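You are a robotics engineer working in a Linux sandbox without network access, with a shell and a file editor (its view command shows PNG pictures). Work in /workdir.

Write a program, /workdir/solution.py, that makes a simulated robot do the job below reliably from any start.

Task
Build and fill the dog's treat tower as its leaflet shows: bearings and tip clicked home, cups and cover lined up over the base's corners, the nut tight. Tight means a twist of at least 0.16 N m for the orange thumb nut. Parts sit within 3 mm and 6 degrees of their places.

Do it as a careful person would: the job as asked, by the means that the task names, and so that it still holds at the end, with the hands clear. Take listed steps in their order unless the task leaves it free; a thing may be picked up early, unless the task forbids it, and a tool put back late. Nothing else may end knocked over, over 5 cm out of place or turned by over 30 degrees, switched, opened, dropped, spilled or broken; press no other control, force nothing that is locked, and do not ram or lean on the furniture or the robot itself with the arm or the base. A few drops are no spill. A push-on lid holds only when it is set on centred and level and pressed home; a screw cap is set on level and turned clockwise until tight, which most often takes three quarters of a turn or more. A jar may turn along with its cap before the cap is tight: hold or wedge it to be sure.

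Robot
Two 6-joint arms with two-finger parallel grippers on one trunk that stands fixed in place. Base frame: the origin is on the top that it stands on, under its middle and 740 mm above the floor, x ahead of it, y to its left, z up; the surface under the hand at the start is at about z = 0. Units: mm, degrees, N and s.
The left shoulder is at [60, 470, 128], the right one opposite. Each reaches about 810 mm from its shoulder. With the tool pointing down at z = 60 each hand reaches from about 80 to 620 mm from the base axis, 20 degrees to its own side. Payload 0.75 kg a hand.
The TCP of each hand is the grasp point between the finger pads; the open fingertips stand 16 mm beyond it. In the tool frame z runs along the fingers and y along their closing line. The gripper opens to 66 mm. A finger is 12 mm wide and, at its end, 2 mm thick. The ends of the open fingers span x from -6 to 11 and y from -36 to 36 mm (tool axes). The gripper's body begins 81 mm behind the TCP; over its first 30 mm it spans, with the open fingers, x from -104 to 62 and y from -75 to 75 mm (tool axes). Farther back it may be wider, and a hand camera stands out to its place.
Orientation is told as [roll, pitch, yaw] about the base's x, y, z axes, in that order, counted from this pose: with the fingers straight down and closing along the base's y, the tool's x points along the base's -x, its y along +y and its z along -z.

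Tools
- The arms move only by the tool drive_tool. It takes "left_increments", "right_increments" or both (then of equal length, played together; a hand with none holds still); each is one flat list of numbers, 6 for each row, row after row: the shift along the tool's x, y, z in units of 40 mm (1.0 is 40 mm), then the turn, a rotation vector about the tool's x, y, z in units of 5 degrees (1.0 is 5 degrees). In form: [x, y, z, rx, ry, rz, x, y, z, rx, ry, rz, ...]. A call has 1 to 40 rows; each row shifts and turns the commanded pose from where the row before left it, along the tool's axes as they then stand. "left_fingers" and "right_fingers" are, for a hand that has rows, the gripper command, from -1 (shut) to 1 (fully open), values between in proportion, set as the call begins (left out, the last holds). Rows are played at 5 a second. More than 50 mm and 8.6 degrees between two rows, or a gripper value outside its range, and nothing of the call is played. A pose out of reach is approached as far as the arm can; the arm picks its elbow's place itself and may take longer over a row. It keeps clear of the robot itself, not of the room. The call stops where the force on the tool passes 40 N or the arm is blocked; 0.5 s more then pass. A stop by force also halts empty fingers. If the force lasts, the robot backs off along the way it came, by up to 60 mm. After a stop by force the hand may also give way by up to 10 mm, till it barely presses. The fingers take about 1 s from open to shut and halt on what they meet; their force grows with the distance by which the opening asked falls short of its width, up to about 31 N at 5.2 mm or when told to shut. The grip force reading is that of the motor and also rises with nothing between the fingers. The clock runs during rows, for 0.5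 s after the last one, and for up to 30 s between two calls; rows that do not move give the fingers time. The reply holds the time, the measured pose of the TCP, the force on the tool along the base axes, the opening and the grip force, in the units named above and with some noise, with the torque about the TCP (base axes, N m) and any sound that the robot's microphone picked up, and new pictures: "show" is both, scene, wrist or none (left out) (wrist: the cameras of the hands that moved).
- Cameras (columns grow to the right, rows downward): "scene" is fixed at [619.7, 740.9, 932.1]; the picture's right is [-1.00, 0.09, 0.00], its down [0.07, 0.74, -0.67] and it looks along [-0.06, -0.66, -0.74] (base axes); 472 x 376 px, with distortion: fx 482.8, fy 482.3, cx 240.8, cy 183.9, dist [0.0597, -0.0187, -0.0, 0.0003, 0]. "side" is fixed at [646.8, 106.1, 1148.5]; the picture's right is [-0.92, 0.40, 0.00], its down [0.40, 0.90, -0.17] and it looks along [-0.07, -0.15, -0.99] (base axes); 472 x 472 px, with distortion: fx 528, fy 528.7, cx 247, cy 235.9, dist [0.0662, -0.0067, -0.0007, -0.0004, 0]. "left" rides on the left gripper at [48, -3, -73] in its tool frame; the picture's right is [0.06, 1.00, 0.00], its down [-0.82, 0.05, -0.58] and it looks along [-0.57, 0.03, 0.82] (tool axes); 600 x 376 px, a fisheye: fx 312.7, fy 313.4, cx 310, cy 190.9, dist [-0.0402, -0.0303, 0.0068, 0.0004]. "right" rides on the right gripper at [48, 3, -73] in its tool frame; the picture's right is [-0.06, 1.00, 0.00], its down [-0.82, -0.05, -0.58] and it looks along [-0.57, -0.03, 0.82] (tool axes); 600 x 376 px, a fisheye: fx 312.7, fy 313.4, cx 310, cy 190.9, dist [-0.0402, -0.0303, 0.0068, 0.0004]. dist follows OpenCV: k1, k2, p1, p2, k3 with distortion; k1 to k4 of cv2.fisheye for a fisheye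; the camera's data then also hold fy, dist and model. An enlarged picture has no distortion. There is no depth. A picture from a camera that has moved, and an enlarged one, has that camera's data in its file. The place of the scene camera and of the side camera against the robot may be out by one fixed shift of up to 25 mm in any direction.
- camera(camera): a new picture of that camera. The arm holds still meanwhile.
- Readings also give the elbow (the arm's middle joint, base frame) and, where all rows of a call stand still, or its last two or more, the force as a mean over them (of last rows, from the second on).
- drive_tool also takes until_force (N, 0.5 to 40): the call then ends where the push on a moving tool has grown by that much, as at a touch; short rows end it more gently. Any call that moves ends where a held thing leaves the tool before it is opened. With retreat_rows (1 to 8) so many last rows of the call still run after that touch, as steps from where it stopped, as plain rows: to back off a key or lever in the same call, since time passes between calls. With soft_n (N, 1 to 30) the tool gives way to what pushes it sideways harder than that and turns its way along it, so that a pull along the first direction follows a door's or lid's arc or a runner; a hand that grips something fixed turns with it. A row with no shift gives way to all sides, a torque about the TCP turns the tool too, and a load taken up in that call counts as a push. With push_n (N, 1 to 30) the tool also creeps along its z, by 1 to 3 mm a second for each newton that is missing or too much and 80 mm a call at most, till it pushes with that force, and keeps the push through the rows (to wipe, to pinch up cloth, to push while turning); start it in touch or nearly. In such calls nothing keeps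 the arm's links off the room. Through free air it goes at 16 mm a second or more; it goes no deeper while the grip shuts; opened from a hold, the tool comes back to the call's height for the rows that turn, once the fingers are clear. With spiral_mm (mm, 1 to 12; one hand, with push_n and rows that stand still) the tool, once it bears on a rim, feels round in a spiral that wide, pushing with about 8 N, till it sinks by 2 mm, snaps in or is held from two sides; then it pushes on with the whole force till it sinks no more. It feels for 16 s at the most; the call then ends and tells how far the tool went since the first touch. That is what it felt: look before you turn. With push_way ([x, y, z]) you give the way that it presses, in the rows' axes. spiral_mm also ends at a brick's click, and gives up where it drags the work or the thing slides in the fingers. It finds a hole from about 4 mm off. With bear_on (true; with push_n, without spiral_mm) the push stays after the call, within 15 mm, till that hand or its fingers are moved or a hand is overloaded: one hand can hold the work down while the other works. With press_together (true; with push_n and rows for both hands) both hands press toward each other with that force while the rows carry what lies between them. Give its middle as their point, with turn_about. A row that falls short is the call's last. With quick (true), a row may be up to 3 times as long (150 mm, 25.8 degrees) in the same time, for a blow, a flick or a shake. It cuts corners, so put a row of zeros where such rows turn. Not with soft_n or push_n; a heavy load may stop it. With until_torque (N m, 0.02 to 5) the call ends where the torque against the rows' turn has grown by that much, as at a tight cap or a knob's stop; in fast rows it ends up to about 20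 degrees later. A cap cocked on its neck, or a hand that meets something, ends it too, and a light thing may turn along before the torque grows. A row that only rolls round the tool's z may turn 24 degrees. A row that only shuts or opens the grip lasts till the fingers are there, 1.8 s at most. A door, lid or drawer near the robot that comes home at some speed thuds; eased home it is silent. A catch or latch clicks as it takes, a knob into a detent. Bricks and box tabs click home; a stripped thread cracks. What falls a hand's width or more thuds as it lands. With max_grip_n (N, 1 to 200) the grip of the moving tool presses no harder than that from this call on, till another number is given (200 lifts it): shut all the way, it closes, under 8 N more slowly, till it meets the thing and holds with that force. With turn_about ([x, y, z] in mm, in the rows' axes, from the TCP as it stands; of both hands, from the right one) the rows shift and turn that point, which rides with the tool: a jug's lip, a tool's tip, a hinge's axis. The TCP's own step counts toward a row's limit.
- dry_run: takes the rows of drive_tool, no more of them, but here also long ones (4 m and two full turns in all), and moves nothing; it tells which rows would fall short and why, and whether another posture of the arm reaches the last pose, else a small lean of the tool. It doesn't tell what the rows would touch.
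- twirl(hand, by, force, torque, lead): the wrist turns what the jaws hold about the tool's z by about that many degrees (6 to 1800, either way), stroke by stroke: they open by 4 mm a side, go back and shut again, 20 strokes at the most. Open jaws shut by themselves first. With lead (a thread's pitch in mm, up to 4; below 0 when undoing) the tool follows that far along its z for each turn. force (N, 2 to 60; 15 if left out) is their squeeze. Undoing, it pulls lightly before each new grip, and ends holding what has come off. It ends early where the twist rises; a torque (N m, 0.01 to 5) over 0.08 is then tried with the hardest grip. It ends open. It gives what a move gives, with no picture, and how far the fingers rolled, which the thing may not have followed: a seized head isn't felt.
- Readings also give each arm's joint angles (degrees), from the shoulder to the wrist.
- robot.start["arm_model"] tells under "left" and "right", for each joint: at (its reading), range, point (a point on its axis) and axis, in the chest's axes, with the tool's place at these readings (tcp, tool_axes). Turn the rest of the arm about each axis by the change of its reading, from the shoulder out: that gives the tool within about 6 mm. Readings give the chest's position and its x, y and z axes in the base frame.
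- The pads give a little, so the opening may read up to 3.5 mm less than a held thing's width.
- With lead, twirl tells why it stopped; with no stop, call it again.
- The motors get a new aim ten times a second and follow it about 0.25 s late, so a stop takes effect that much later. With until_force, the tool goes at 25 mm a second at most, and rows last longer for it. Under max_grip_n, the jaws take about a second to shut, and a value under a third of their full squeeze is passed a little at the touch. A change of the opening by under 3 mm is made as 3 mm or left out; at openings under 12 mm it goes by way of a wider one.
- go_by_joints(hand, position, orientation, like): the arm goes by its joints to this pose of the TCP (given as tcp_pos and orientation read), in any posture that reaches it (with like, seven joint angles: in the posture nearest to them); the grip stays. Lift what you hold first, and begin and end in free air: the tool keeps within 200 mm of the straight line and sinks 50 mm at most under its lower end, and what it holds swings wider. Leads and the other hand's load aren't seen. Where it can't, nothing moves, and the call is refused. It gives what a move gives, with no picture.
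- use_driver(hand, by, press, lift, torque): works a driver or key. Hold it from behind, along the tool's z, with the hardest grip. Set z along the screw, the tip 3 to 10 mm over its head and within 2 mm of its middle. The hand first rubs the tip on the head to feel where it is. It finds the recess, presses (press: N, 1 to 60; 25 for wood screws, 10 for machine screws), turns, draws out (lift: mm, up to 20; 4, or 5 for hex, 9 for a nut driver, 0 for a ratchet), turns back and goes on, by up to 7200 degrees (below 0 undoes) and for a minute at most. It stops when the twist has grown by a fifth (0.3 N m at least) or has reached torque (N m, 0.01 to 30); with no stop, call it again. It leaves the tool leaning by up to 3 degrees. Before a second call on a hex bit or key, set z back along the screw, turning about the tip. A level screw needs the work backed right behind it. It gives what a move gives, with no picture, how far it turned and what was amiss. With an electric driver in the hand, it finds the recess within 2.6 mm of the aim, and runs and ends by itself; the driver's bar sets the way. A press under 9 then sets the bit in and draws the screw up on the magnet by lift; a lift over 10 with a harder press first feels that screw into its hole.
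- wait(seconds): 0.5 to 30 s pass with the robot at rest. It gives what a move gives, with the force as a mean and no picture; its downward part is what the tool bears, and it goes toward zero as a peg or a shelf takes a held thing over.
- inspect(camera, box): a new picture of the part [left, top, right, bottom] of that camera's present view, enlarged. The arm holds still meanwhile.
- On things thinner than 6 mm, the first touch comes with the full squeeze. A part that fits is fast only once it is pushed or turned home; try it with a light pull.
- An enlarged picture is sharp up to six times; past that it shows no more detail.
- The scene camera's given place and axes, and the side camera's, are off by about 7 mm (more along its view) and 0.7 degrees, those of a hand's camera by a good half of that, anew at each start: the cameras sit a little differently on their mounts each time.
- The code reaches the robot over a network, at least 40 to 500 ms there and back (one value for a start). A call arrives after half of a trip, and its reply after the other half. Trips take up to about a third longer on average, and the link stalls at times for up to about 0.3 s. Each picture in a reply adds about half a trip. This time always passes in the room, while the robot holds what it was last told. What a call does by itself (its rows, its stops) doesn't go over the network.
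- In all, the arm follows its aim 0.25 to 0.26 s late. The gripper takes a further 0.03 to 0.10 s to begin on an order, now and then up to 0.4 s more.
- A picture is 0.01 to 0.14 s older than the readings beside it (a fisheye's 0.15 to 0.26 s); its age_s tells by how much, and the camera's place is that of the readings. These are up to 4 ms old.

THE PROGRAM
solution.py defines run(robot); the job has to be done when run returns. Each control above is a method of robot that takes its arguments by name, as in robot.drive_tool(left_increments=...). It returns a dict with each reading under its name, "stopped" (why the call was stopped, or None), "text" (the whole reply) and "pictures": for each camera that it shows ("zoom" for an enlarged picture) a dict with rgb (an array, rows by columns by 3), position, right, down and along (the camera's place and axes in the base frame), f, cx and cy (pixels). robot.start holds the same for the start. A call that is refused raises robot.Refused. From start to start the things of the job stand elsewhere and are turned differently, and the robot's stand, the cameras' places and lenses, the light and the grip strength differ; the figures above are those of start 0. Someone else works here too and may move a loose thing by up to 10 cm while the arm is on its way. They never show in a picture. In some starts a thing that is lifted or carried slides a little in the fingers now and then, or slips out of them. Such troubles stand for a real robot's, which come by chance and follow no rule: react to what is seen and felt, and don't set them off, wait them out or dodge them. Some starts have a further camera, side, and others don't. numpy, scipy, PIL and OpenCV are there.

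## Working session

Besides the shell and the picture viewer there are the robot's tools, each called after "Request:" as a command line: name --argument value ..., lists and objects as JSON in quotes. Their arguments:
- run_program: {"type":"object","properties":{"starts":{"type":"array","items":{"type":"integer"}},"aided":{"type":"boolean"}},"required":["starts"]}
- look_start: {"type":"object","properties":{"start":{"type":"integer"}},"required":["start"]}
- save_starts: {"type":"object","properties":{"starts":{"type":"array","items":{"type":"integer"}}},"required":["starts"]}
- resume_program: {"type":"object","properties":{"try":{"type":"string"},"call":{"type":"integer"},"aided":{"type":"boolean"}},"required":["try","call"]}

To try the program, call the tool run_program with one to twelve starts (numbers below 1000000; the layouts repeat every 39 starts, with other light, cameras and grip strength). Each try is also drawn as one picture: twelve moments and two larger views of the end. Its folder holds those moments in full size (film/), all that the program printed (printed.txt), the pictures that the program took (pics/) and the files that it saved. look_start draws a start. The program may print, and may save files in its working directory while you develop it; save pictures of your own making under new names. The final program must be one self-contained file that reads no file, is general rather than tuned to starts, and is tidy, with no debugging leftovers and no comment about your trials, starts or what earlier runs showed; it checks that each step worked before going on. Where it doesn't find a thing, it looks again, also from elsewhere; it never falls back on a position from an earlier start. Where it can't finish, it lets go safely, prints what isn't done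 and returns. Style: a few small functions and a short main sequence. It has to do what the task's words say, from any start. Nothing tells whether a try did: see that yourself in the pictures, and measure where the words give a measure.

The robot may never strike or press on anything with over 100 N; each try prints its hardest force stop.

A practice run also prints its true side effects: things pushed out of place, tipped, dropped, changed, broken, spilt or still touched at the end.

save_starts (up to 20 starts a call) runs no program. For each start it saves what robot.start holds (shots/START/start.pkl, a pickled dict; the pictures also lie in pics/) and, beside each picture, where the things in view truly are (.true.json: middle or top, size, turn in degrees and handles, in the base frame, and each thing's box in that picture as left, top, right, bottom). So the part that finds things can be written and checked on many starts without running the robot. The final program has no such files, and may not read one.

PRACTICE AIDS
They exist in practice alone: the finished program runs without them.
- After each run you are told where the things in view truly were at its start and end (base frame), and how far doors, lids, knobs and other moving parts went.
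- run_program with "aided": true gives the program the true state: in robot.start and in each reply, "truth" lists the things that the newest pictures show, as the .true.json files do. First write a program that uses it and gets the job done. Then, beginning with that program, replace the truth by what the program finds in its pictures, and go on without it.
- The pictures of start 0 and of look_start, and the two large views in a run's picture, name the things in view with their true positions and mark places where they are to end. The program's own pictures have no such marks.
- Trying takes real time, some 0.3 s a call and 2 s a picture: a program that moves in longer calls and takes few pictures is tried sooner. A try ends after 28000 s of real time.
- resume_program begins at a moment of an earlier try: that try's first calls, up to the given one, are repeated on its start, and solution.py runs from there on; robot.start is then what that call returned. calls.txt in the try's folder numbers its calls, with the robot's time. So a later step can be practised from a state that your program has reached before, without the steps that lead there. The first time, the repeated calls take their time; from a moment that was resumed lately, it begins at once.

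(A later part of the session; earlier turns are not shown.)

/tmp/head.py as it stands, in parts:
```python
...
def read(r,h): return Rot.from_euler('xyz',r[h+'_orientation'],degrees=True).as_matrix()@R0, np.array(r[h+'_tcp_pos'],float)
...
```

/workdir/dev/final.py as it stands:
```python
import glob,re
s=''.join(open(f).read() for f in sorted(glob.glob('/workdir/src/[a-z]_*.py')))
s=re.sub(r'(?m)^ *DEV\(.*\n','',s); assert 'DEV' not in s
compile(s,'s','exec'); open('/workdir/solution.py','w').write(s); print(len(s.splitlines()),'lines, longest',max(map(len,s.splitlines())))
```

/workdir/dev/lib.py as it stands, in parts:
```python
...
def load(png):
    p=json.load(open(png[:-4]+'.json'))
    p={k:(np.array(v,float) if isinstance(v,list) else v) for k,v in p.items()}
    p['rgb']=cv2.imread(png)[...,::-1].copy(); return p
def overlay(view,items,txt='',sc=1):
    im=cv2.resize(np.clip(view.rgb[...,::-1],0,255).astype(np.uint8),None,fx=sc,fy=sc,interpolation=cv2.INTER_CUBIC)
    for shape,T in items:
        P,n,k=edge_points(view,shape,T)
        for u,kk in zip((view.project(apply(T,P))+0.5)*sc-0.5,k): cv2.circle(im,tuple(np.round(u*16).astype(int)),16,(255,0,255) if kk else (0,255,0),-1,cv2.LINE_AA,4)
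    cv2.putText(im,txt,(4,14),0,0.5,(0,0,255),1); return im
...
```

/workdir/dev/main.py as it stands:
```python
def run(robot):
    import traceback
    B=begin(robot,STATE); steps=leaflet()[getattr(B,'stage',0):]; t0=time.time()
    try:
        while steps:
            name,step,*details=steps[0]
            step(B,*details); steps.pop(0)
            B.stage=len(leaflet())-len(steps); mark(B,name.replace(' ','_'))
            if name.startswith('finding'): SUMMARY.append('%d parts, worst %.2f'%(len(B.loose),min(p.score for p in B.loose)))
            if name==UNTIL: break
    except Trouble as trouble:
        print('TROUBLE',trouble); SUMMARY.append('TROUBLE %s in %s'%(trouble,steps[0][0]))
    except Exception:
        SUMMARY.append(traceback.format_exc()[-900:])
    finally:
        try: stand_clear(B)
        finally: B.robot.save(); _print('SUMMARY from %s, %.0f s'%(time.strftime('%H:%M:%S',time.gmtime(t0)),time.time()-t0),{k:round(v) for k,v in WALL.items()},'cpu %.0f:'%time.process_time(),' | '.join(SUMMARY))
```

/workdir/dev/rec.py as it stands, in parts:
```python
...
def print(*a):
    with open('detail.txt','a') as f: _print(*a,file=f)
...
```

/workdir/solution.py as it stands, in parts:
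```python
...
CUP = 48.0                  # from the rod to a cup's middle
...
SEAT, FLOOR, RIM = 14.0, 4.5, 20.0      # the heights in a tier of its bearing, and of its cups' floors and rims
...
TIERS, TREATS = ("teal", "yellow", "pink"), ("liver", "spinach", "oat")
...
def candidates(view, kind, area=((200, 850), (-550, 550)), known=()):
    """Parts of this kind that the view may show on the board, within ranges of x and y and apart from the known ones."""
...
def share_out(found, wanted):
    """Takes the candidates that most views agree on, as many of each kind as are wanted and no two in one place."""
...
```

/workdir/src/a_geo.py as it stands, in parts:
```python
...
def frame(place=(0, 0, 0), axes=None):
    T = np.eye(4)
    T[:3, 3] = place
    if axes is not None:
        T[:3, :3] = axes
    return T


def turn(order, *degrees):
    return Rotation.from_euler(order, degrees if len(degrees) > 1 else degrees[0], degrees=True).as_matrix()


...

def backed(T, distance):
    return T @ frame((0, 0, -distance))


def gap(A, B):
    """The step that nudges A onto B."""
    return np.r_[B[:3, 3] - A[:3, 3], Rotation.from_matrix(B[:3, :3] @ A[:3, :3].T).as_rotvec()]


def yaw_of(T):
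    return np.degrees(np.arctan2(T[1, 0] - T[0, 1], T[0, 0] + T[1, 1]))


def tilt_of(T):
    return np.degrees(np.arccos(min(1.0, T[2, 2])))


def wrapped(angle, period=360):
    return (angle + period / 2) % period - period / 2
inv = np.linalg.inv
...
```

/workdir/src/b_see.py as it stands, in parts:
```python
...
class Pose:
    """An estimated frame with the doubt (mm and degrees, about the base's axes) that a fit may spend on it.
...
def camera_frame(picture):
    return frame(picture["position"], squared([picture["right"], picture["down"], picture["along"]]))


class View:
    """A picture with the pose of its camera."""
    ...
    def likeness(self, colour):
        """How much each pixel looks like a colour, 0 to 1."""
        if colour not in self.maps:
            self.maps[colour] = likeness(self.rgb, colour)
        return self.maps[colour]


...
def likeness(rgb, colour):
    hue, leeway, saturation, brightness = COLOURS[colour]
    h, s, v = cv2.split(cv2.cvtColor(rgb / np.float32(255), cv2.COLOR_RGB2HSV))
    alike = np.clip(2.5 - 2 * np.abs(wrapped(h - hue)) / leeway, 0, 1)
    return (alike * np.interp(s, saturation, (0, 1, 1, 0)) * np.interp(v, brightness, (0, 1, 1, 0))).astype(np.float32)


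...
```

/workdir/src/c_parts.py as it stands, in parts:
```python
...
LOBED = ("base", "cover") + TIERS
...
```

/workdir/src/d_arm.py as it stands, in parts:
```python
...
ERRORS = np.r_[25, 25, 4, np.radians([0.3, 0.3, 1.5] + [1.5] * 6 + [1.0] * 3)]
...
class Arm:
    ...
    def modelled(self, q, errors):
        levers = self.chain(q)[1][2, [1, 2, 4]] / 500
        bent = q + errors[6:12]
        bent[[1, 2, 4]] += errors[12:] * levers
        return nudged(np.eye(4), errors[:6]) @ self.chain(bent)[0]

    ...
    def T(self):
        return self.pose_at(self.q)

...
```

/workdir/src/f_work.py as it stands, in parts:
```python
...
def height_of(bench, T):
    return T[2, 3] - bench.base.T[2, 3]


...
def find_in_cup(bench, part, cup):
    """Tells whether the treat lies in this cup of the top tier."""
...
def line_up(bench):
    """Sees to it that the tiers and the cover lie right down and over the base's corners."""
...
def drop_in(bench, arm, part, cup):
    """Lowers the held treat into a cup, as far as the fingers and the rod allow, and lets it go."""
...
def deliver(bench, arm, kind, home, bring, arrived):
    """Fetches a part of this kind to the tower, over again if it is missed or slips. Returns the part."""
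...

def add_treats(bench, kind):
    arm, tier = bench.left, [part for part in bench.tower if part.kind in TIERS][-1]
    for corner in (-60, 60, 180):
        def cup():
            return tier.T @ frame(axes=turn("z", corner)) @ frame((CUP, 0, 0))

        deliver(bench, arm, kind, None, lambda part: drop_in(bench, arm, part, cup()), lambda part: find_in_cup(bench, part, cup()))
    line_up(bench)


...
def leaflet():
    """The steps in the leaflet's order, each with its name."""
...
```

```bash
cd /workdir && awk 'length>125 {print FILENAME": "FNR": "length": "$0}' solution.py; python3 - <<'E'
import ast,re,builtins
s=open('/workdir/solution.py').read(); t=ast.parse(s)
names=[n.name for n in ast.walk(t) if isinstance(n,(ast.FunctionDef,ast.ClassDef))]+[x.id for n in t.body if isinstance(n,ast.Assign) for y in n.targets for x in ast.walk(y) if isinstance(x,ast.Name)]
print('unused',[n for n in names if len(re.findall(r'\b%s\b'%n,s))<2])
for f in ast.walk(t):
    if isinstance(f,ast.FunctionDef):
        st={n.id for n in ast.walk(f) if isinstance(n,ast.Name) and isinstance(n.ctx,ast.Store)}|{a.arg for a in f.args.args}
        ld={n.id for n in ast.walk(f) if isinstance(n,ast.Name) and isinstance(n.ctx,ast.Load)}
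        u=st-ld-{'_','self'}
        if u: print(f.name,u)
print(sorted(((f.end_lineno-f.lineno+1,f.name) for f in ast.walk(t) if isinstance(f,ast.FunctionDef)),reverse=True)[:10])
E
```

```text
solution.py: 294: 126:     return -offsets, slopes.reshape(-1, 6 * len(poses)), np.full(len(points), span / 3), strength, np.full(len(points), trust)
solution.py: 319: 128:     window = cv2.warpAffine(view.likeness(shape.colour), np.c_[np.eye(2), slide - low], tuple(map(int, high - low + 2 * slide)))
solution.py: 418: 128:         return sum(other.score for other in found + [part] if other.kind == part.kind and norm(other.middle - part.middle) < 10)
solution.py: 422: 127:         apart = all(norm(part.middle - other.middle) > 0.6 * max(part.shape.radius, other.shape.radius, 25) for other in parts)
solution.py: 506: 138:             return np.r_[x, np.ravel([gap(self.modelled(q, x * ERRORS), seen.T @ inv(self.mount)) / noise for q, seen in self.sightings])]
solution.py: 513: 133:         pose.T, pose.doubt, pose.sway = self.modelled(q, self.errors) @ self.mount, (0.5, 0.5, 0.5, 0.1, 0.1, 0.1), np.zeros((6, 30))
solution.py: 771: 130:         return share_out([part for view in views for kind in set(wanted) for part in candidates(view, kind, area, known)], wanted)
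solution.py: 1006: 131:             print(f"the {part.kind} {'has clicked' if arm.clicked else 'lies'} home, {height_of(bench, part.T):.1f} mm up the rod")
solution.py: 1146: 132:         deliver(bench, arm, kind, None, lambda part: drop_in(bench, arm, part, cup()), lambda part: find_in_cup(bench, part, cup()))
solution.py: 1173: 145:         steps += [(f"{tier} tier", add_layer, tier, home), (f"{tier} bearing", add_bearing, home + SEAT), (f"{treat} treats", add_treats, treat)]
unused ['backed', 'tilt_of']
[(27, 'edge_points'), (25, 'play'), (24, 'tighten'), (24, 'survey'), (21, 'seek_edges'), (21, 'line_up'), (21, 'fit'), (21, 'deliver'), (21, 'candidates'), (20, 'tour')]
```

```bash
cd /workdir && python3 - <<'E'
def sub(f,a,b):
    s=open(f).read(); assert s.count(a)==1,(f,a,s.count(a)); open(f,'w').write(s.replace(a,b))
sub('src/a_geo.py','''def backed(T, distance):
    return T @ frame((0, 0, -distance))


''','')
sub('src/a_geo.py','''def tilt_of(T):
    return np.degrees(np.arccos(min(1.0, T[2, 2])))


''','')
sub('src/d_arm.py','''            return np.r_[x, np.ravel([gap(self.modelled(q, x * ERRORS), seen.T @ inv(self.mount)) / noise for q, seen in self.sightings])]
''','''            gaps = [gap(self.modelled(q, x * ERRORS), seen.T @ inv(self.mount)) for q, seen in self.sightings]
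            return np.r_[x, np.ravel(gaps / noise)]
''')
sub('src/d_arm.py','''        pose.T, pose.doubt, pose.sway = self.modelled(q, self.errors) @ self.mount, (0.5, 0.5, 0.5, 0.1, 0.1, 0.1), np.zeros((6, 30))
''','''        pose.T = self.modelled(q, self.errors) @ self.mount
        pose.doubt, pose.sway = (0.5, 0.5, 0.5, 0.1, 0.1, 0.1), np.zeros((6, 30))
''')
sub('src/e_bench.py','''        return share_out([part for view in views for kind in set(wanted) for part in candidates(view, kind, area, known)], wanted)
''','''        found = [part for view in views for kind in set(wanted) for part in candidates(view, kind, area, known)]
        return share_out(found, wanted)
''')
sub('src/f_work.py','''            print(f"the {part.kind} {'has clicked' if arm.clicked else 'lies'} home, {height_of(bench, part.T):.1f} mm up the rod")
''','''            print(f"the {part.kind} {'has clicked' if arm.clicked else 'lies'} home at {height_of(bench, part.T):.1f} mm")
''')
sub('src/f_work.py','''def add_treats(bench, kind):
    arm, tier = bench.left, [part for part in bench.tower if part.kind in TIERS][-1]
    for corner in (-60, 60, 180):
        def cup():
            return tier.T @ frame(axes=turn("z", corner)) @ frame((CUP, 0, 0))

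        deliver(bench, arm, kind, None, lambda part: drop_in(bench, arm, part, cup()), lambda part: find_in_cup(bench, part, cup()))
    line_up(bench)
''','''def fill_cup(bench, kind, tier, corner):
    def cup():
        return tier.T @ frame(axes=turn("z", corner)) @ frame((CUP, 0, 0))

    deliver(bench, bench.left, kind, None, lambda part: drop_in(bench, bench.left, part, cup()),
            lambda part: find_in_cup(bench, part, cup()))


def add_treats(bench, kind):
    tier = [part for part in bench.tower if part.kind in TIERS][-1]
    for corner in (-60, 60, 180):
        fill_cup(bench, kind, tier, corner)
    line_up(bench)
''')
sub('src/f_work.py','''        steps += [(f"{tier} tier", add_layer, tier, home), (f"{tier} bearing", add_bearing, home + SEAT), (f"{treat} treats", add_treats, treat)]
''','''        steps += [(f"{tier} tier", add_layer, tier, home), (f"{tier} tier's bearing", add_bearing, home + SEAT),
                  (f"{treat} treats", add_treats, treat)]
''')
sub('dev/main.py',"name.replace(' ','_')","name.replace(' ','_').replace(\"tier's_\",'')")
E
python3 dev/final.py; cp -r src bak/src_7; cp solution.py bak/final_7.py; python3 - <<'E'
import numpy as np
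print((([np.arange(6.)]*2)/np.ones(6)).shape)
exec(open('/workdir/solution.py').read()); print([s[0] for s in leaflet()])
E
```

```text
1200 lines, longest 128
(2, 6)
['finding the parts', 'teal tier', "teal tier's bearing", 'liver treats', 'yellow tier', "yellow tier's bearing", 'spinach treats', 'pink tier', "pink tier's bearing", 'oat treats', 'cover', 'nut', 'tip']
```

Request:
run_program --starts '[1018,1024,1028,1029,1030,1031,1032,1033,1034,1035,1038,1051]'

```text
start 1018: the program ran to its end; ended at 1578 s after 905 calls; force stops 0; side effects: none; picture: runs/040_start1018/film.png
truly, at the start (base frame, mm): cup tier middle [601.0, -170.0, 19.0], turned 90.0 degrees; liver treat middle [625.0, 195.0, 17.0], turned 90.0 degrees; liver treat middle [570.0, 255.0, 17.0], turned 140.0 degrees; liver treat middle [515.0, 315.0, 17.0], turned -170.0 degrees; cup tier middle [455.0, -315.0, 19.0], turned 90.0 degrees; spinach treat middle [570.0, 195.0, 17.0], turned 115.0 degrees; spinach treat middle [515.0, 255.0, 17.0], turned 165.0 degrees; spinach treat middle [625.0, 315.0, 17.0], turned -145.0 degrees; cup tier middle [601.0, -315.0, 19.0], turned 90.0 degrees; oat treat middle [515.0, 195.0, 17.0], turned 140.0 degrees; oat treat middle [625.0, 255.0, 17.0], turned -170.0 degrees; oat treat middle [570.0, 315.0, 17.0], turned -120.0 degrees; treat tower cover middle [455.0, -170.0, 17.0], turned 90.0 degrees; skate bearing middle [430.0, 180.0, 19.0], turned 90.0 degrees; skate bearing middle [430.0, 240.0, 19.0], turned 90.0 degrees; skate bearing middle [430.0, 300.0, 19.0], turned 90.0 degrees
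truly, at the end (base frame, mm): cup tier middle [493.0, -10.0, 31.0], turned 88.0 degrees; liver treat middle [526.0, -57.0, 32.0], turned 55.0 degrees; liver treat middle [529.0, 30.0, 32.0], turned 146.0 degrees; liver treat middle [457.0, -8.0, 32.0], turned -165.0 degrees; cup tier middle [493.0, -10.0, 52.0], turned 89.0 degrees; spinach treat middle [528.0, -51.0, 53.0], turned 96.0 degrees; spinach treat middle [529.0, 31.0, 53.0], turned 178.0 degrees; spinach treat middle [456.0, -9.0, 53.0], turned -170.0 degrees; cup tier middle [493.0, -10.0, 73.0], turned 90.0 degrees; oat treat middle [529.0, -52.0, 74.0], turned 135.0 degrees; oat treat middle [527.0, 32.0, 74.0], turned 180.0 degrees; oat treat middle [456.0, -8.0, 74.0], turned -130.0 degrees; treat tower cover middle [493.0, -10.0, 92.0], turned 90.0 degrees; skate bearing middle [505.0, -10.0, 39.0], turned 121.0 degrees; skate bearing middle [505.0, -10.0, 60.0], turned 112.0 degrees; skate bearing middle [505.0, -10.0, 81.0], turned 102.0 degrees
the bearing has clicked home at 26.0 mm
the bearing has clicked home at 47.2 mm
the bearing has clicked home at 68.3 mm
the nut holds a twist of 0.26 N m
the tip has clicked home at 102.0 mm
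the tower is built and filled

start 1024: the program ran to its end; ended at 1516 s after 935 calls; force stops 0; side effects: none; picture: runs/040_start1024/film.png
truly, at the start (base frame, mm): cup tier middle [601.0, -170.0, 19.0], turned 90.0 degrees; liver treat middle [625.0, 195.0, 17.0], turned 90.0 degrees; liver treat middle [570.0, 255.0, 17.0], turned 140.0 degrees; liver treat middle [515.0, 315.0, 17.0], turned -170.0 degrees; cup tier middle [455.0, -315.0, 19.0], turned 90.0 degrees; spinach treat middle [570.0, 195.0, 17.0], turned 115.0 degrees; spinach treat middle [515.0, 255.0, 17.0], turned 165.0 degrees; spinach treat middle [625.0, 315.0, 17.0], turned -145.0 degrees; cup tier middle [601.0, -315.0, 19.0], turned 90.0 degrees; oat treat middle [515.0, 195.0, 17.0], turned 140.0 degrees; oat treat middle [625.0, 255.0, 17.0], turned -170.0 degrees; oat treat middle [570.0, 315.0, 17.0], turned -120.0 degrees; treat tower cover middle [455.0, -170.0, 17.0], turned 90.0 degrees; skate bearing middle [430.0, 180.0, 19.0], turned 90.0 degrees; skate bearing middle [430.0, 240.0, 19.0], turned 90.0 degrees; skate bearing middle [430.0, 300.0, 19.0], turned 90.0 degrees
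truly, at the end (base frame, mm): cup tier middle [493.0, -9.0, 31.0], turned 89.0 degrees; liver treat middle [529.0, -52.0, 32.0], turned 126.0 degrees; liver treat middle [529.0, 32.0, 32.0], turned 134.0 degrees; liver treat middle [457.0, -8.0, 32.0], turned -167.0 degrees; cup tier middle [493.0, -9.0, 52.0], turned 88.0 degrees; spinach treat middle [527.0, -53.0, 53.0], turned 92.0 degrees; spinach treat middle [530.0, 30.0, 53.0], turned 177.0 degrees; spinach treat middle [456.0, -8.0, 53.0], turned -174.0 degrees; cup tier middle [493.0, -10.0, 73.0], turned 90.0 degrees; oat treat middle [529.0, -53.0, 74.0], turned 135.0 degrees; oat treat middle [528.0, 32.0, 74.0], turned 177.0 degrees; oat treat middle [457.0, -9.0, 74.0], turned -130.0 degrees; treat tower cover middle [493.0, -10.0, 92.0], turned 90.0 degrees; skate bearing middle [505.0, -10.0, 39.0], turned 129.0 degrees; skate bearing middle [505.0, -10.0, 60.0], turned 112.0 degrees; skate bearing middle [505.0, -10.0, 81.0], turned 101.0 degrees
the bearing has clicked home at 26.0 mm
the bearing has clicked home at 47.2 mm
the bearing has clicked home at 68.2 mm
the nut holds a twist of 0.34 N m
the tip has clicked home at 102.1 mm
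the tower is built and filled

start 1028: the program ran to its end; ended at 1451 s after 990 calls; force stops 0; side effects: none; picture: runs/040_start1028/film.png
truly, at the start (base frame, mm): cup tier middle [601.0, -170.0, 19.0], turned 90.0 degrees; liver treat middle [625.0, 195.0, 17.0], turned 90.0 degrees; liver treat middle [570.0, 255.0, 17.0], turned 140.0 degrees; liver treat middle [515.0, 315.0, 17.0], turned -170.0 degrees; cup tier middle [455.0, -315.0, 19.0], turned 90.0 degrees; spinach treat middle [570.0, 195.0, 17.0], turned 115.0 degrees; spinach treat middle [515.0, 255.0, 17.0], turned 165.0 degrees; spinach treat middle [625.0, 315.0, 17.0], turned -145.0 degrees; cup tier middle [601.0, -315.0, 19.0], turned 90.0 degrees; oat treat middle [515.0, 195.0, 17.0], turned 140.0 degrees; oat treat middle [625.0, 255.0, 17.0], turned -170.0 degrees; oat treat middle [570.0, 315.0, 17.0], turned -120.0 degrees; treat tower cover middle [455.0, -170.0, 17.0], turned 90.0 degrees; skate bearing middle [430.0, 180.0, 19.0], turned 90.0 degrees; skate bearing middle [430.0, 240.0, 19.0], turned 90.0 degrees; skate bearing middle [430.0, 300.0, 19.0], turned 90.0 degrees
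truly, at the end (base frame, mm): cup tier middle [493.0, -10.0, 31.0], turned 89.0 degrees; liver treat middle [529.0, -52.0, 32.0], turned 47.0 degrees; liver treat middle [526.0, 31.0, 32.0], turned 134.0 degrees; liver treat middle [456.0, -9.0, 32.0], turned -173.0 degrees; cup tier middle [493.0, -10.0, 52.0], turned 88.0 degrees; spinach treat middle [526.0, -52.0, 53.0], turned 86.0 degrees; spinach treat middle [528.0, 31.0, 52.0], turned 175.0 degrees; spinach treat middle [456.0, -8.0, 53.0], turned 180.0 degrees; cup tier middle [493.0, -10.0, 73.0], turned 89.0 degrees; oat treat middle [527.0, -52.0, 74.0], turned 133.0 degrees; oat treat middle [527.0, 30.0, 73.0], turned 168.0 degrees; oat treat middle [457.0, -9.0, 74.0], turned -136.0 degrees; treat tower cover middle [493.0, -10.0, 92.0], turned 89.0 degrees; skate bearing middle [505.0, -10.0, 39.0], turned 117.0 degrees; skate bearing middle [505.0, -10.0, 60.0], turned 104.0 degrees; skate bearing middle [505.0, -10.0, 81.0], turned 96.0 degrees
the bearing has clicked home at 26.0 mm
the bearing has clicked home at 47.3 mm
the bearing has clicked home at 68.1 mm
the nut holds a twist of 0.32 N m
the tip has clicked home at 102.4 mm
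the tower is built and filled

start 1029: the program ran to its end; ended at 1585 s after 957 calls; force stops 0; side effects: none; picture: runs/040_start1029/film.png
truly, at the start (base frame, mm): cup tier middle [601.0, -170.0, 19.0], turned 90.0 degrees; liver treat middle [625.0, 195.0, 17.0], turned 90.0 degrees; liver treat middle [570.0, 255.0, 17.0], turned 140.0 degrees; liver treat middle [515.0, 315.0, 17.0], turned -170.0 degrees; cup tier middle [455.0, -315.0, 19.0], turned 90.0 degrees; spinach treat middle [570.0, 195.0, 17.0], turned 115.0 degrees; spinach treat middle [515.0, 255.0, 17.0], turned 165.0 degrees; spinach treat middle [625.0, 315.0, 17.0], turned -145.0 degrees; cup tier middle [601.0, -315.0, 19.0], turned 90.0 degrees; oat treat middle [515.0, 195.0, 17.0], turned 140.0 degrees; oat treat middle [625.0, 255.0, 17.0], turned -170.0 degrees; oat treat middle [570.0, 315.0, 17.0], turned -120.0 degrees; treat tower cover middle [455.0, -170.0, 17.0], turned 90.0 degrees; skate bearing middle [430.0, 180.0, 19.0], turned 90.0 degrees; skate bearing middle [430.0, 240.0, 19.0], turned 90.0 degrees; skate bearing middle [430.0, 300.0, 19.0], turned 90.0 degrees
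truly, at the end (base frame, mm): cup tier middle [493.0, -9.0, 31.0], turned 90.0 degrees; liver treat middle [530.0, -54.0, 32.0], turned 58.0 degrees; liver treat middle [528.0, 30.0, 32.0], turned 137.0 degrees; liver treat middle [456.0, -8.0, 32.0], turned -163.0 degrees; cup tier middle [493.0, -9.0, 52.0], turned 90.0 degrees; spinach treat middle [529.0, -51.0, 53.0], turned 97.0 degrees; spinach treat middle [527.0, 31.0, 53.0], turned 177.0 degrees; spinach treat middle [458.0, -10.0, 53.0], turned -170.0 degrees; cup tier middle [494.0, -9.0, 73.0], turned 90.0 degrees; oat treat middle [528.0, -52.0, 74.0], turned 134.0 degrees; oat treat middle [528.0, 31.0, 74.0], turned 174.0 degrees; oat treat middle [457.0, -8.0, 73.0], turned -132.0 degrees; treat tower cover middle [494.0, -9.0, 92.0], turned 90.0 degrees; skate bearing middle [505.0, -9.0, 39.0], turned 117.0 degrees; skate bearing middle [505.0, -9.0, 60.0], turned 109.0 degrees; skate bearing middle [506.0, -9.0, 81.0], turned 103.0 degrees
the bearing has clicked home at 26.0 mm
the bearing has clicked home at 47.1 mm
the bearing has clicked home at 68.3 mm
the nut holds a twist of 0.39 N m
the tip has clicked home at 102.0 mm
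the tower is built and filled

start 1030: the program ran to its end; ended at 14 s after 9 calls; force stops 0; side effects: none; picture: runs/040_start1030/film.png
truly, at the start (base frame, mm): cup tier middle [601.0, -170.0, 19.0], turned 90.0 degrees; liver treat middle [625.0, 195.0, 17.0], turned 90.0 degrees; liver treat middle [570.0, 255.0, 17.0], turned 140.0 degrees; liver treat middle [515.0, 315.0, 17.0], turned -170.0 degrees; cup tier middle [455.0, -315.0, 19.0], turned 90.0 degrees; spinach treat middle [570.0, 195.0, 17.0], turned 115.0 degrees; spinach treat middle [515.0, 255.0, 17.0], turned 165.0 degrees; spinach treat middle [625.0, 315.0, 17.0], turned -145.0 degrees; cup tier middle [601.0, -315.0, 19.0], turned 90.0 degrees; oat treat middle [515.0, 195.0, 17.0], turned 140.0 degrees; oat treat middle [625.0, 255.0, 17.0], turned -170.0 degrees; oat treat middle [570.0, 315.0, 17.0], turned -120.0 degrees; treat tower cover middle [455.0, -170.0, 17.0], turned 90.0 degrees; skate bearing middle [430.0, 180.0, 19.0], turned 90.0 degrees; skate bearing middle [430.0, 240.0, 19.0], turned 90.0 degrees; skate bearing middle [430.0, 300.0, 19.0], turned 90.0 degrees
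truly, at the end (base frame, mm): cup tier middle [601.0, -170.0, 19.0], turned 90.0 degrees; liver treat middle [625.0, 195.0, 17.0], turned 90.0 degrees; liver treat middle [570.0, 255.0, 17.0], turned 140.0 degrees; liver treat middle [515.0, 315.0, 17.0], turned -170.0 degrees; cup tier middle [455.0, -315.0, 19.0], turned 90.0 degrees; spinach treat middle [570.0, 195.0, 17.0], turned 115.0 degrees; spinach treat middle [515.0, 255.0, 17.0], turned 165.0 degrees; spinach treat middle [625.0, 315.0, 17.0], turned -145.0 degrees; cup tier middle [601.0, -315.0, 19.0], turned 90.0 degrees; oat treat middle [515.0, 195.0, 17.0], turned 140.0 degrees; oat treat middle [625.0, 255.0, 17.0], turned -170.0 degrees; oat treat middle [570.0, 315.0, 17.0], turned -120.0 degrees; treat tower cover middle [455.0, -170.0, 17.0], turned 90.0 degrees; skate bearing middle [430.0, 180.0, 19.0], turned 90.0 degrees; skate bearing middle [430.0, 240.0, 19.0], turned 90.0 degrees; skate bearing middle [430.0, 300.0, 19.0], turned 90.0 degrees
stopped: not all of the large parts are to be seen. Not done: finding the parts, teal tier, teal tier's bearing, liver treats, yellow tier, yellow tier's bearing, spinach treats, pink tier, pink tier's bearing, oat treats, cover, nut, tip

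start 1031: the program ran to its end; ended at 1478 s after 984 calls; force stops 0; side effects: none; picture: runs/040_start1031/film.png
truly, at the start (base frame, mm): cup tier middle [601.0, -170.0, 19.0], turned 90.0 degrees; liver treat middle [625.0, 195.0, 17.0], turned 90.0 degrees; liver treat middle [570.0, 255.0, 17.0], turned 140.0 degrees; liver treat middle [515.0, 315.0, 17.0], turned -170.0 degrees; cup tier middle [455.0, -315.0, 19.0], turned 90.0 degrees; spinach treat middle [570.0, 195.0, 17.0], turned 115.0 degrees; spinach treat middle [515.0, 255.0, 17.0], turned 165.0 degrees; spinach treat middle [625.0, 315.0, 17.0], turned -145.0 degrees; cup tier middle [601.0, -315.0, 19.0], turned 90.0 degrees; oat treat middle [515.0, 195.0, 17.0], turned 140.0 degrees; oat treat middle [625.0, 255.0, 17.0], turned -170.0 degrees; oat treat middle [570.0, 315.0, 17.0], turned -120.0 degrees; treat tower cover middle [455.0, -170.0, 17.0], turned 90.0 degrees; skate bearing middle [430.0, 180.0, 19.0], turned 90.0 degrees; skate bearing middle [430.0, 240.0, 19.0], turned 90.0 degrees; skate bearing middle [430.0, 300.0, 19.0], turned 90.0 degrees
truly, at the end (base frame, mm): cup tier middle [493.0, -9.0, 31.0], turned 88.0 degrees; liver treat middle [527.0, -52.0, 32.0], turned 51.0 degrees; liver treat middle [528.0, 30.0, 32.0], turned 134.0 degrees; liver treat middle [455.0, -8.0, 32.0], turned -167.0 degrees; cup tier middle [492.0, -9.0, 52.0], turned 89.0 degrees; spinach treat middle [526.0, -49.0, 53.0], turned 94.0 degrees; spinach treat middle [526.0, 32.0, 53.0], turned 177.0 degrees; spinach treat middle [455.0, -7.0, 52.0], turned -168.0 degrees; cup tier middle [493.0, -9.0, 73.0], turned 88.0 degrees; oat treat middle [526.0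, -47.0, 73.0], turned 134.0 degrees; oat treat middle [527.0, 35.0, 74.0], turned 172.0 degrees; oat treat middle [456.0, -6.0, 73.0], turned -130.0 degrees; treat tower cover middle [493.0, -9.0, 92.0], turned 90.0 degrees; skate bearing middle [505.0, -9.0, 39.0], turned 120.0 degrees; skate bearing middle [504.0, -10.0, 60.0], turned 111.0 degrees; skate bearing middle [505.0, -9.0, 81.0], turned 93.0 degrees
the bearing has clicked home at 26.1 mm
the bearing has clicked home at 47.2 mm
the bearing has clicked home at 68.2 mm
the nut holds a twist of 0.39 N m
the tip has clicked home at 102.0 mm
the tower is built and filled

start 1032: the program ran to its end; ended at 1328 s after 912 calls; force stops 0; side effects: none; picture: runs/040_start1032/film.png
truly, at the start (base frame, mm): cup tier middle [601.0, -170.0, 19.0], turned 90.0 degrees; liver treat middle [625.0, 195.0, 17.0], turned 90.0 degrees; liver treat middle [570.0, 255.0, 17.0], turned 140.0 degrees; liver treat middle [515.0, 315.0, 17.0], turned -170.0 degrees; cup tier middle [455.0, -315.0, 19.0], turned 90.0 degrees; spinach treat middle [570.0, 195.0, 17.0], turned 115.0 degrees; spinach treat middle [515.0, 255.0, 17.0], turned 165.0 degrees; spinach treat middle [625.0, 315.0, 17.0], turned -145.0 degrees; cup tier middle [601.0, -315.0, 19.0], turned 90.0 degrees; oat treat middle [515.0, 195.0, 17.0], turned 140.0 degrees; oat treat middle [625.0, 255.0, 17.0], turned -170.0 degrees; oat treat middle [570.0, 315.0, 17.0], turned -120.0 degrees; treat tower cover middle [455.0, -170.0, 17.0], turned 90.0 degrees; skate bearing middle [430.0, 180.0, 19.0], turned 90.0 degrees; skate bearing middle [430.0, 240.0, 19.0], turned 90.0 degrees; skate bearing middle [430.0, 300.0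, 19.0], turned 90.0 degrees
truly, at the end (base frame, mm): cup tier middle [493.0, -10.0, 31.0], turned 89.0 degrees; liver treat middle [527.0, -56.0, 32.0], turned 56.0 degrees; liver treat middle [530.0, 30.0, 32.0], turned 138.0 degrees; liver treat middle [457.0, -11.0, 32.0], turned -164.0 degrees; cup tier middle [493.0, -10.0, 52.0], turned 89.0 degrees; spinach treat middle [527.0, -53.0, 53.0], turned 97.0 degrees; spinach treat middle [529.0, 31.0, 53.0], turned 177.0 degrees; spinach treat middle [455.0, -10.0, 53.0], turned -170.0 degrees; cup tier middle [493.0, -10.0, 73.0], turned 89.0 degrees; oat treat middle [527.0, -53.0, 74.0], turned 135.0 degrees; oat treat middle [527.0, 31.0, 74.0], turned 176.0 degrees; oat treat middle [455.0, -8.0, 73.0], turned -130.0 degrees; treat tower cover middle [493.0, -10.0, 92.0], turned 89.0 degrees; skate bearing middle [505.0, -10.0, 39.0], turned 124.0 degrees; skate bearing middle [505.0, -10.0, 60.0], turned 121.0 degrees; skate bearing middle [505.0, -10.0, 81.0], turned 97.0 degrees
the bearing has clicked home at 26.1 mm
the bearing has clicked home at 47.3 mm
the bearing has clicked home at 68.3 mm
the nut holds a twist of 0.31 N m
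the tip has clicked home at 102.1 mm
the tower is built and filled

start 1033: the program ran to its end; ended at 1401 s after 943 calls; force stops 0; side effects: none; picture: runs/040_start1033/film.png
truly, at the start (base frame, mm): cup tier middle [601.0, -170.0, 19.0], turned 90.0 degrees; liver treat middle [625.0, 195.0, 17.0], turned 90.0 degrees; liver treat middle [570.0, 255.0, 17.0], turned 140.0 degrees; liver treat middle [515.0, 315.0, 17.0], turned -170.0 degrees; cup tier middle [455.0, -315.0, 19.0], turned 90.0 degrees; spinach treat middle [570.0, 195.0, 17.0], turned 115.0 degrees; spinach treat middle [515.0, 255.0, 17.0], turned 165.0 degrees; spinach treat middle [625.0, 315.0, 17.0], turned -145.0 degrees; cup tier middle [601.0, -315.0, 19.0], turned 90.0 degrees; oat treat middle [515.0, 195.0, 17.0], turned 140.0 degrees; oat treat middle [625.0, 255.0, 17.0], turned -170.0 degrees; oat treat middle [570.0, 315.0, 17.0], turned -120.0 degrees; treat tower cover middle [455.0, -170.0, 17.0], turned 90.0 degrees; skate bearing middle [430.0, 180.0, 19.0], turned 90.0 degrees; skate bearing middle [430.0, 240.0, 19.0], turned 90.0 degrees; skate bearing middle [430.0, 300.0, 19.0], turned 90.0 degrees
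truly, at the end (base frame, mm): cup tier middle [493.0, -10.0, 31.0], turned 89.0 degrees; liver treat middle [526.0, -51.0, 32.0], turned 58.0 degrees; liver treat middle [529.0, 31.0, 32.0], turned 137.0 degrees; liver treat middle [456.0, -10.0, 32.0], turned -168.0 degrees; cup tier middle [492.0, -10.0, 52.0], turned 89.0 degrees; spinach treat middle [526.0, -53.0, 53.0], turned 94.0 degrees; spinach treat middle [529.0, 29.0, 53.0], turned 180.0 degrees; spinach treat middle [457.0, -9.0, 53.0], turned -172.0 degrees; cup tier middle [493.0, -10.0, 73.0], turned 89.0 degrees; oat treat middle [524.0, -51.0, 74.0], turned 130.0 degrees; oat treat middle [528.0, 30.0, 74.0], turned 173.0 degrees; oat treat middle [456.0, -11.0, 74.0], turned -130.0 degrees; treat tower cover middle [493.0, -10.0, 92.0], turned 89.0 degrees; skate bearing middle [505.0, -10.0, 39.0], turned 114.0 degrees; skate bearing middle [504.0, -11.0, 60.0], turned 92.0 degrees; skate bearing middle [505.0, -11.0, 81.0], turned 97.0 degrees
the bearing has clicked home at 26.0 mm
the bearing has clicked home at 47.1 mm
the bearing has clicked home at 68.3 mm
the nut holds a twist of 0.27 N m
the tip has clicked home at 102.0 mm
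the tower is built and filled

start 1034: the program ran to its end; ended at 1414 s after 933 calls; force stops 0; side effects: none; picture: runs/040_start1034/film.png
truly, at the start (base frame, mm): cup tier middle [601.0, -170.0, 19.0], turned 90.0 degrees; liver treat middle [625.0, 195.0, 17.0], turned 90.0 degrees; liver treat middle [570.0, 255.0, 17.0], turned 140.0 degrees; liver treat middle [515.0, 315.0, 17.0], turned -170.0 degrees; cup tier middle [455.0, -315.0, 19.0], turned 90.0 degrees; spinach treat middle [570.0, 195.0, 17.0], turned 115.0 degrees; spinach treat middle [515.0, 255.0, 17.0], turned 165.0 degrees; spinach treat middle [625.0, 315.0, 17.0], turned -145.0 degrees; cup tier middle [601.0, -315.0, 19.0], turned 90.0 degrees; oat treat middle [515.0, 195.0, 17.0], turned 140.0 degrees; oat treat middle [625.0, 255.0, 17.0], turned -170.0 degrees; oat treat middle [570.0, 315.0, 17.0], turned -120.0 degrees; treat tower cover middle [455.0, -170.0, 17.0], turned 90.0 degrees; skate bearing middle [430.0, 180.0, 19.0], turned 90.0 degrees; skate bearing middle [430.0, 240.0, 19.0], turned 90.0 degrees; skate bearing middle [430.0, 300.0, 19.0], turned 90.0 degrees
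truly, at the end (base frame, mm): cup tier middle [493.0, -9.0, 31.0], turned 89.0 degrees; liver treat middle [531.0, -50.0, 32.0], turned 53.0 degrees; liver treat middle [529.0, 32.0, 32.0], turned 131.0 degrees; liver treat middle [457.0, -8.0, 32.0], turned -169.0 degrees; cup tier middle [493.0, -9.0, 52.0], turned 89.0 degrees; spinach treat middle [526.0, -51.0, 53.0], turned 90.0 degrees; spinach treat middle [529.0, 33.0, 53.0], turned 175.0 degrees; spinach treat middle [463.0, -8.0, 53.0], turned -172.0 degrees; cup tier middle [493.0, -10.0, 73.0], turned 92.0 degrees; oat treat middle [530.0, -49.0, 73.0], turned 134.0 degrees; oat treat middle [529.0, 34.0, 74.0], turned 167.0 degrees; oat treat middle [458.0, -10.0, 73.0], turned -135.0 degrees; treat tower cover middle [493.0, -10.0, 92.0], turned 90.0 degrees; skate bearing middle [505.0, -9.0, 39.0], turned 118.0 degrees; skate bearing middle [505.0, -9.0, 60.0], turned 110.0 degrees; skate bearing middle [505.0, -9.0, 81.0], turned 100.0 degrees
the bearing has clicked home at 26.1 mm
the bearing has clicked home at 47.2 mm
the bearing has clicked home at 68.3 mm
the nut holds a twist of 0.37 N m
the tip has clicked home at 101.8 mm
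the tower is built and filled

start 1035: the program ran to its end; ended at 1601 s after 963 calls; force stops 0; side effects: none; picture: runs/040_start1035/film.png
truly, at the start (base frame, mm): cup tier middle [601.0, -170.0, 19.0], turned 90.0 degrees; liver treat middle [625.0, 195.0, 17.0], turned 90.0 degrees; liver treat middle [570.0, 255.0, 17.0], turned 140.0 degrees; liver treat middle [515.0, 315.0, 17.0], turned -170.0 degrees; cup tier middle [455.0, -315.0, 19.0], turned 90.0 degrees; spinach treat middle [570.0, 195.0, 17.0], turned 115.0 degrees; spinach treat middle [515.0, 255.0, 17.0], turned 165.0 degrees; spinach treat middle [625.0, 315.0, 17.0], turned -145.0 degrees; cup tier middle [601.0, -315.0, 19.0], turned 90.0 degrees; oat treat middle [515.0, 195.0, 17.0], turned 140.0 degrees; oat treat middle [625.0, 255.0, 17.0], turned -170.0 degrees; oat treat middle [570.0, 315.0, 17.0], turned -120.0 degrees; treat tower cover middle [455.0, -170.0, 17.0], turned 90.0 degrees; skate bearing middle [430.0, 180.0, 19.0], turned 90.0 degrees; skate bearing middle [430.0, 240.0, 19.0], turned 90.0 degrees; skate bearing middle [430.0, 300.0, 19.0], turned 90.0 degrees
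truly, at the end (base frame, mm): cup tier middle [493.0, -10.0, 31.0], turned 89.0 degrees; liver treat middle [526.0, -54.0, 32.0], turned 54.0 degrees; liver treat middle [529.0, 30.0, 32.0], turned 141.0 degrees; liver treat middle [455.0, -10.0, 32.0], turned -167.0 degrees; cup tier middle [493.0, -10.0, 52.0], turned 89.0 degrees; spinach treat middle [528.0, -50.0, 52.0], turned 101.0 degrees; spinach treat middle [529.0, 32.0, 53.0], turned -180.0 degrees; spinach treat middle [456.0, -8.0, 53.0], turned -166.0 degrees; cup tier middle [493.0, -10.0, 73.0], turned 89.0 degrees; oat treat middle [529.0, -53.0, 73.0], turned 132.0 degrees; oat treat middle [528.0, 32.0, 74.0], turned 179.0 degrees; oat treat middle [456.0, -9.0, 74.0], turned -128.0 degrees; treat tower cover middle [493.0, -10.0, 92.0], turned 89.0 degrees; skate bearing middle [505.0, -10.0, 39.0], turned 117.0 degrees; skate bearing middle [505.0, -10.0, 60.0], turned 106.0 degrees; skate bearing middle [505.0, -10.0, 81.0], turned 93.0 degrees
the bearing has clicked home at 26.0 mm
the bearing has clicked home at 47.2 mm
the bearing has clicked home at 68.3 mm
the nut holds a twist of 0.28 N m
the tip has clicked home at 101.9 mm
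the tower is built and filled

start 1038: the program ran to its end; ended at 1513 s after 949 calls; force stops 0; side effects: none; picture: runs/040_start1038/film.png
truly, at the start (base frame, mm): cup tier middle [601.0, -170.0, 19.0], turned 90.0 degrees; liver treat middle [625.0, 195.0, 17.0], turned 90.0 degrees; liver treat middle [570.0, 255.0, 17.0], turned 140.0 degrees; liver treat middle [515.0, 315.0, 17.0], turned -170.0 degrees; cup tier middle [455.0, -315.0, 19.0], turned 90.0 degrees; spinach treat middle [570.0, 195.0, 17.0], turned 115.0 degrees; spinach treat middle [515.0, 255.0, 17.0], turned 165.0 degrees; spinach treat middle [625.0, 315.0, 17.0], turned -145.0 degrees; cup tier middle [601.0, -315.0, 19.0], turned 90.0 degrees; oat treat middle [515.0, 195.0, 17.0], turned 140.0 degrees; oat treat middle [625.0, 255.0, 17.0], turned -170.0 degrees; oat treat middle [570.0, 315.0, 17.0], turned -120.0 degrees; treat tower cover middle [455.0, -170.0, 17.0], turned 90.0 degrees; skate bearing middle [430.0, 180.0, 19.0], turned 90.0 degrees; skate bearing middle [430.0, 240.0, 19.0], turned 90.0 degrees; skate bearing middle [430.0, 300.0, 19.0], turned 90.0 degrees
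truly, at the end (base frame, mm): cup tier middle [493.0, -10.0, 31.0], turned 88.0 degrees; liver treat middle [528.0, -53.0, 32.0], turned 50.0 degrees; liver treat middle [529.0, 30.0, 32.0], turned 132.0 degrees; liver treat middle [456.0, -10.0, 32.0], turned -170.0 degrees; cup tier middle [493.0, -11.0, 52.0], turned 91.0 degrees; spinach treat middle [528.0, -50.0, 53.0], turned 91.0 degrees; spinach treat middle [525.0, 32.0, 52.0], turned 178.0 degrees; spinach treat middle [456.0, -11.0, 53.0], turned -173.0 degrees; cup tier middle [493.0, -11.0, 73.0], turned 92.0 degrees; oat treat middle [529.0, -50.0, 74.0], turned 134.0 degrees; oat treat middle [526.0, 33.0, 73.0], turned 171.0 degrees; oat treat middle [456.0, -11.0, 74.0], turned -130.0 degrees; treat tower cover middle [493.0, -11.0, 92.0], turned 92.0 degrees; skate bearing middle [505.0, -10.0, 39.0], turned 118.0 degrees; skate bearing middle [505.0, -10.0, 60.0], turned 110.0 degrees; skate bearing middle [505.0, -10.0, 81.0], turned 101.0 degrees
the bearing has clicked home at 25.9 mm
the bearing has clicked home at 47.1 mm
the bearing has clicked home at 68.1 mm
the nut holds a twist of 0.31 N m
the tip has clicked home at 102.3 mm
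the tower is built and filled

start 1051: the program ran to its end; ended at 1369 s after 881 calls; force stops 0; side effects: none; picture: runs/040_start1051/film.png
truly, at the start (base frame, mm): cup tier middle [601.0, -170.0, 19.0], turned 90.0 degrees; liver treat middle [625.0, 195.0, 17.0], turned 90.0 degrees; liver treat middle [570.0, 255.0, 17.0], turned 140.0 degrees; liver treat middle [515.0, 315.0, 17.0], turned -170.0 degrees; cup tier middle [455.0, -315.0, 19.0], turned 90.0 degrees; spinach treat middle [570.0, 195.0, 17.0], turned 115.0 degrees; spinach treat middle [515.0, 255.0, 17.0], turned 165.0 degrees; spinach treat middle [625.0, 315.0, 17.0], turned -145.0 degrees; cup tier middle [601.0, -315.0, 19.0], turned 90.0 degrees; oat treat middle [515.0, 195.0, 17.0], turned 140.0 degrees; oat treat middle [625.0, 255.0, 17.0], turned -170.0 degrees; oat treat middle [570.0, 315.0, 17.0], turned -120.0 degrees; treat tower cover middle [455.0, -170.0, 17.0], turned 90.0 degrees; skate bearing middle [430.0, 180.0, 19.0], turned 90.0 degrees; skate bearing middle [430.0, 240.0, 19.0], turned 90.0 degrees; skate bearing middle [430.0, 300.0, 19.0], turned 90.0 degrees
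truly, at the end (base frame, mm): cup tier middle [493.0, -9.0, 31.0], turned 89.0 degrees; liver treat middle [530.0, -55.0, 32.0], turned 46.0 degrees; liver treat middle [529.0, 31.0, 32.0], turned 136.0 degrees; liver treat middle [457.0, -9.0, 32.0], turned -167.0 degrees; cup tier middle [493.0, -9.0, 52.0], turned 89.0 degrees; spinach treat middle [528.0, -49.0, 53.0], turned 94.0 degrees; spinach treat middle [530.0, 32.0, 53.0], turned 179.0 degrees; spinach treat middle [456.0, -7.0, 53.0], turned -171.0 degrees; cup tier middle [493.0, -9.0, 73.0], turned 89.0 degrees; oat treat middle [529.0, -50.0, 74.0], turned 136.0 degrees; oat treat middle [528.0, 33.0, 74.0], turned 174.0 degrees; oat treat middle [458.0, -6.0, 74.0], turned -130.0 degrees; treat tower cover middle [493.0, -9.0, 92.0], turned 90.0 degrees; skate bearing middle [505.0, -9.0, 39.0], turned 121.0 degrees; skate bearing middle [505.0, -9.0, 60.0], turned 110.0 degrees; skate bearing middle [505.0, -9.0, 81.0], turned 100.0 degrees
the bearing has clicked home at 26.1 mm
the bearing has clicked home at 47.2 mm
the bearing has clicked home at 68.2 mm
the nut holds a twist of 0.36 N m
the tip has clicked home at 102.2 mm
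the tower is built and filled
```

```bash
cd /workdir; ls runs/040_start1030 runs/040_start1030/pics; cat > /tmp/s1.py <<'E'
exec(open('/workdir/dev/lib.py').read())
f=sorted(glob.glob('/workdir/runs/040_start1030/pics/*scene*.png'))[-1]
p=load(f); v=View(p,Pose(camera_frame(p)))
found=[q for k in LOBED for q in candidates(v,k)]
for q in found: print(q.kind,q.T[:3,3],'%.2f'%q.score,'%.0f'%yaw_of(q.T))
parts=share_out(found,LOBED); print([q.kind for q in parts])
ims=[overlay(v,[(q.shape,q.T) for q in parts],sc=2)[100:760,250:760]]
for c in ('teal','yellow','pink','blue'): ims.append(cv2.cvtColor(cv2.resize((v.likeness(c)*255).astype(np.uint8),None,fx=2,fy=2),cv2.COLOR_GRAY2BGR)[100:760,250:760][::2,::2])
cv2.imwrite('/tmp/a.png',np.hstack([ims[0],np.vstack([np.hstack(ims[1:3]),np.hstack(ims[3:5])])]))
E
python3 /tmp/s1.py
```

```text
runs/040_start1030:
calls.txt
film
film.png
pics
printed.txt
solution.py

runs/040_start1030/pics:
000_left.json
000_left.png
000_right.json
000_right.png
000_scene.json
000_scene.png
000_side.json
000_side.png
006_scene.json
006_scene.png
base [304.35 127.73   9.  ] 0.03 50
cover [297.91 132.35   9.  ] 0.03 -44
teal [ 621.46 -161.47    9.  ] 0.07 -1
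yellow [ 477.58 -305.48    9.  ] 0.24 -1
pink [ 621.01 -309.71    9.  ] 0.36 -0
['pink', 'yellow']
```

View /tmp/a.png

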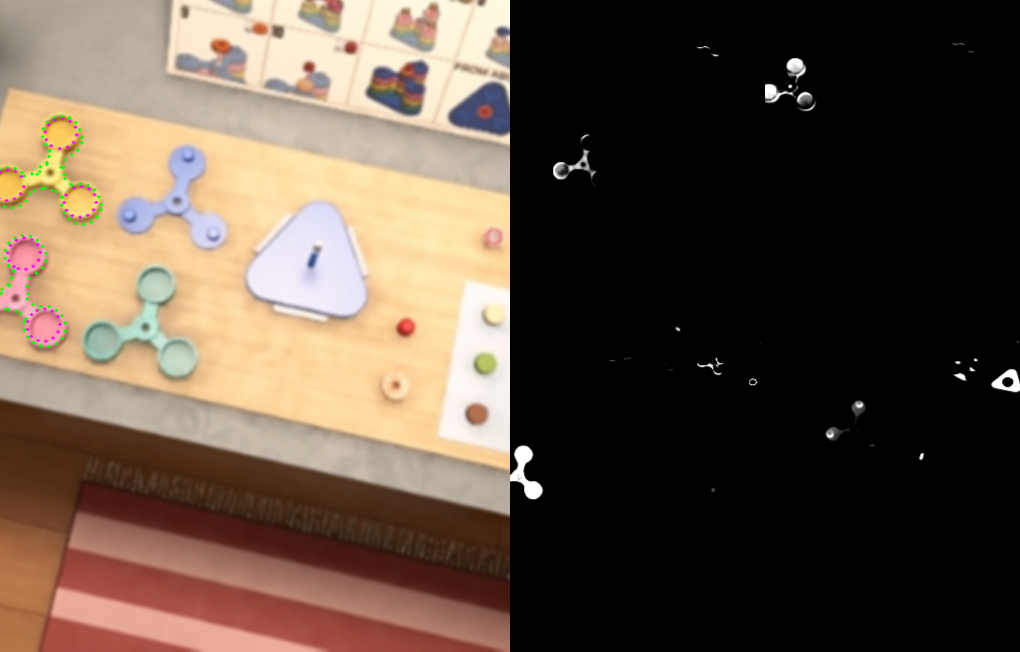

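Request:
save_starts --starts '[1030,2000,2001,2002,2003,2004,2005,2006,2007,2008,2009,2010,2011,2012,2013,2014,2015,2016,2017,2018]'

```text
shots/1030: start.pkl, pics/000_scene.true.json, pics/000_right.true.json, pics/000_left.true.json, pics/000_side.true.json
shots/2000: start.pkl, pics/000_scene.true.json, pics/000_right.true.json, pics/000_left.true.json, pics/000_side.true.json
shots/2001: start.pkl, pics/000_scene.true.json, pics/000_right.true.json, pics/000_left.true.json, pics/000_side.true.json
shots/2002: start.pkl, pics/000_scene.true.json, pics/000_right.true.json, pics/000_left.true.json, pics/000_side.true.json
shots/2003: start.pkl, pics/000_scene.true.json, pics/000_right.true.json, pics/000_left.true.json, pics/000_side.true.json
shots/2004: start.pkl, pics/000_scene.true.json, pics/000_right.true.json, pics/000_left.true.json, pics/000_side.true.json
shots/2005: start.pkl, pics/000_scene.true.json, pics/000_right.true.json, pics/000_left.true.json, pics/000_side.true.json
shots/2006: start.pkl, pics/000_scene.true.json, pics/000_right.true.json, pics/000_left.true.json, pics/000_side.true.json
shots/2007: start.pkl, pics/000_scene.true.json, pics/000_right.true.json, pics/000_left.true.json, pics/000_side.true.json
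shots/2008: start.pkl, pics/000_scene.true.json, pics/000_right.true.json, pics/000_left.true.json, pics/000_side.true.json
shots/2009: start.pkl, pics/000_scene.true.json, pics/000_right.true.json, pics/000_left.true.json, pics/000_side.true.json
shots/2010: start.pkl, pics/000_scene.true.json, pics/000_right.true.json, pics/000_left.true.json, pics/000_side.true.json
shots/2011: start.pkl, pics/000_scene.true.json, pics/000_right.true.json, pics/000_left.true.json, pics/000_side.true.json
shots/2012: start.pkl, pics/000_scene.true.json, pics/000_right.true.json, pics/000_left.true.json, pics/000_side.true.json
shots/2013: start.pkl, pics/000_scene.true.json, pics/000_right.true.json, pics/000_left.true.json, pics/000_side.true.json
shots/2014: start.pkl, pics/000_scene.true.json, pics/000_right.true.json, pics/000_left.true.json, pics/000_side.true.json
shots/2015: start.pkl, pics/000_scene.true.json, pics/000_right.true.json, pics/000_left.true.json, pics/000_side.true.json
shots/2016: start.pkl, pics/000_scene.true.json, pics/000_right.true.json, pics/000_left.true.json, pics/000_side.true.json
shots/2017: start.pkl, pics/000_scene.true.json, pics/000_right.true.json, pics/000_left.true.json, pics/000_side.true.json
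shots/2018: start.pkl, pics/000_scene.true.json, pics/000_right.true.json, pics/000_left.true.json, pics/000_side.true.json
```

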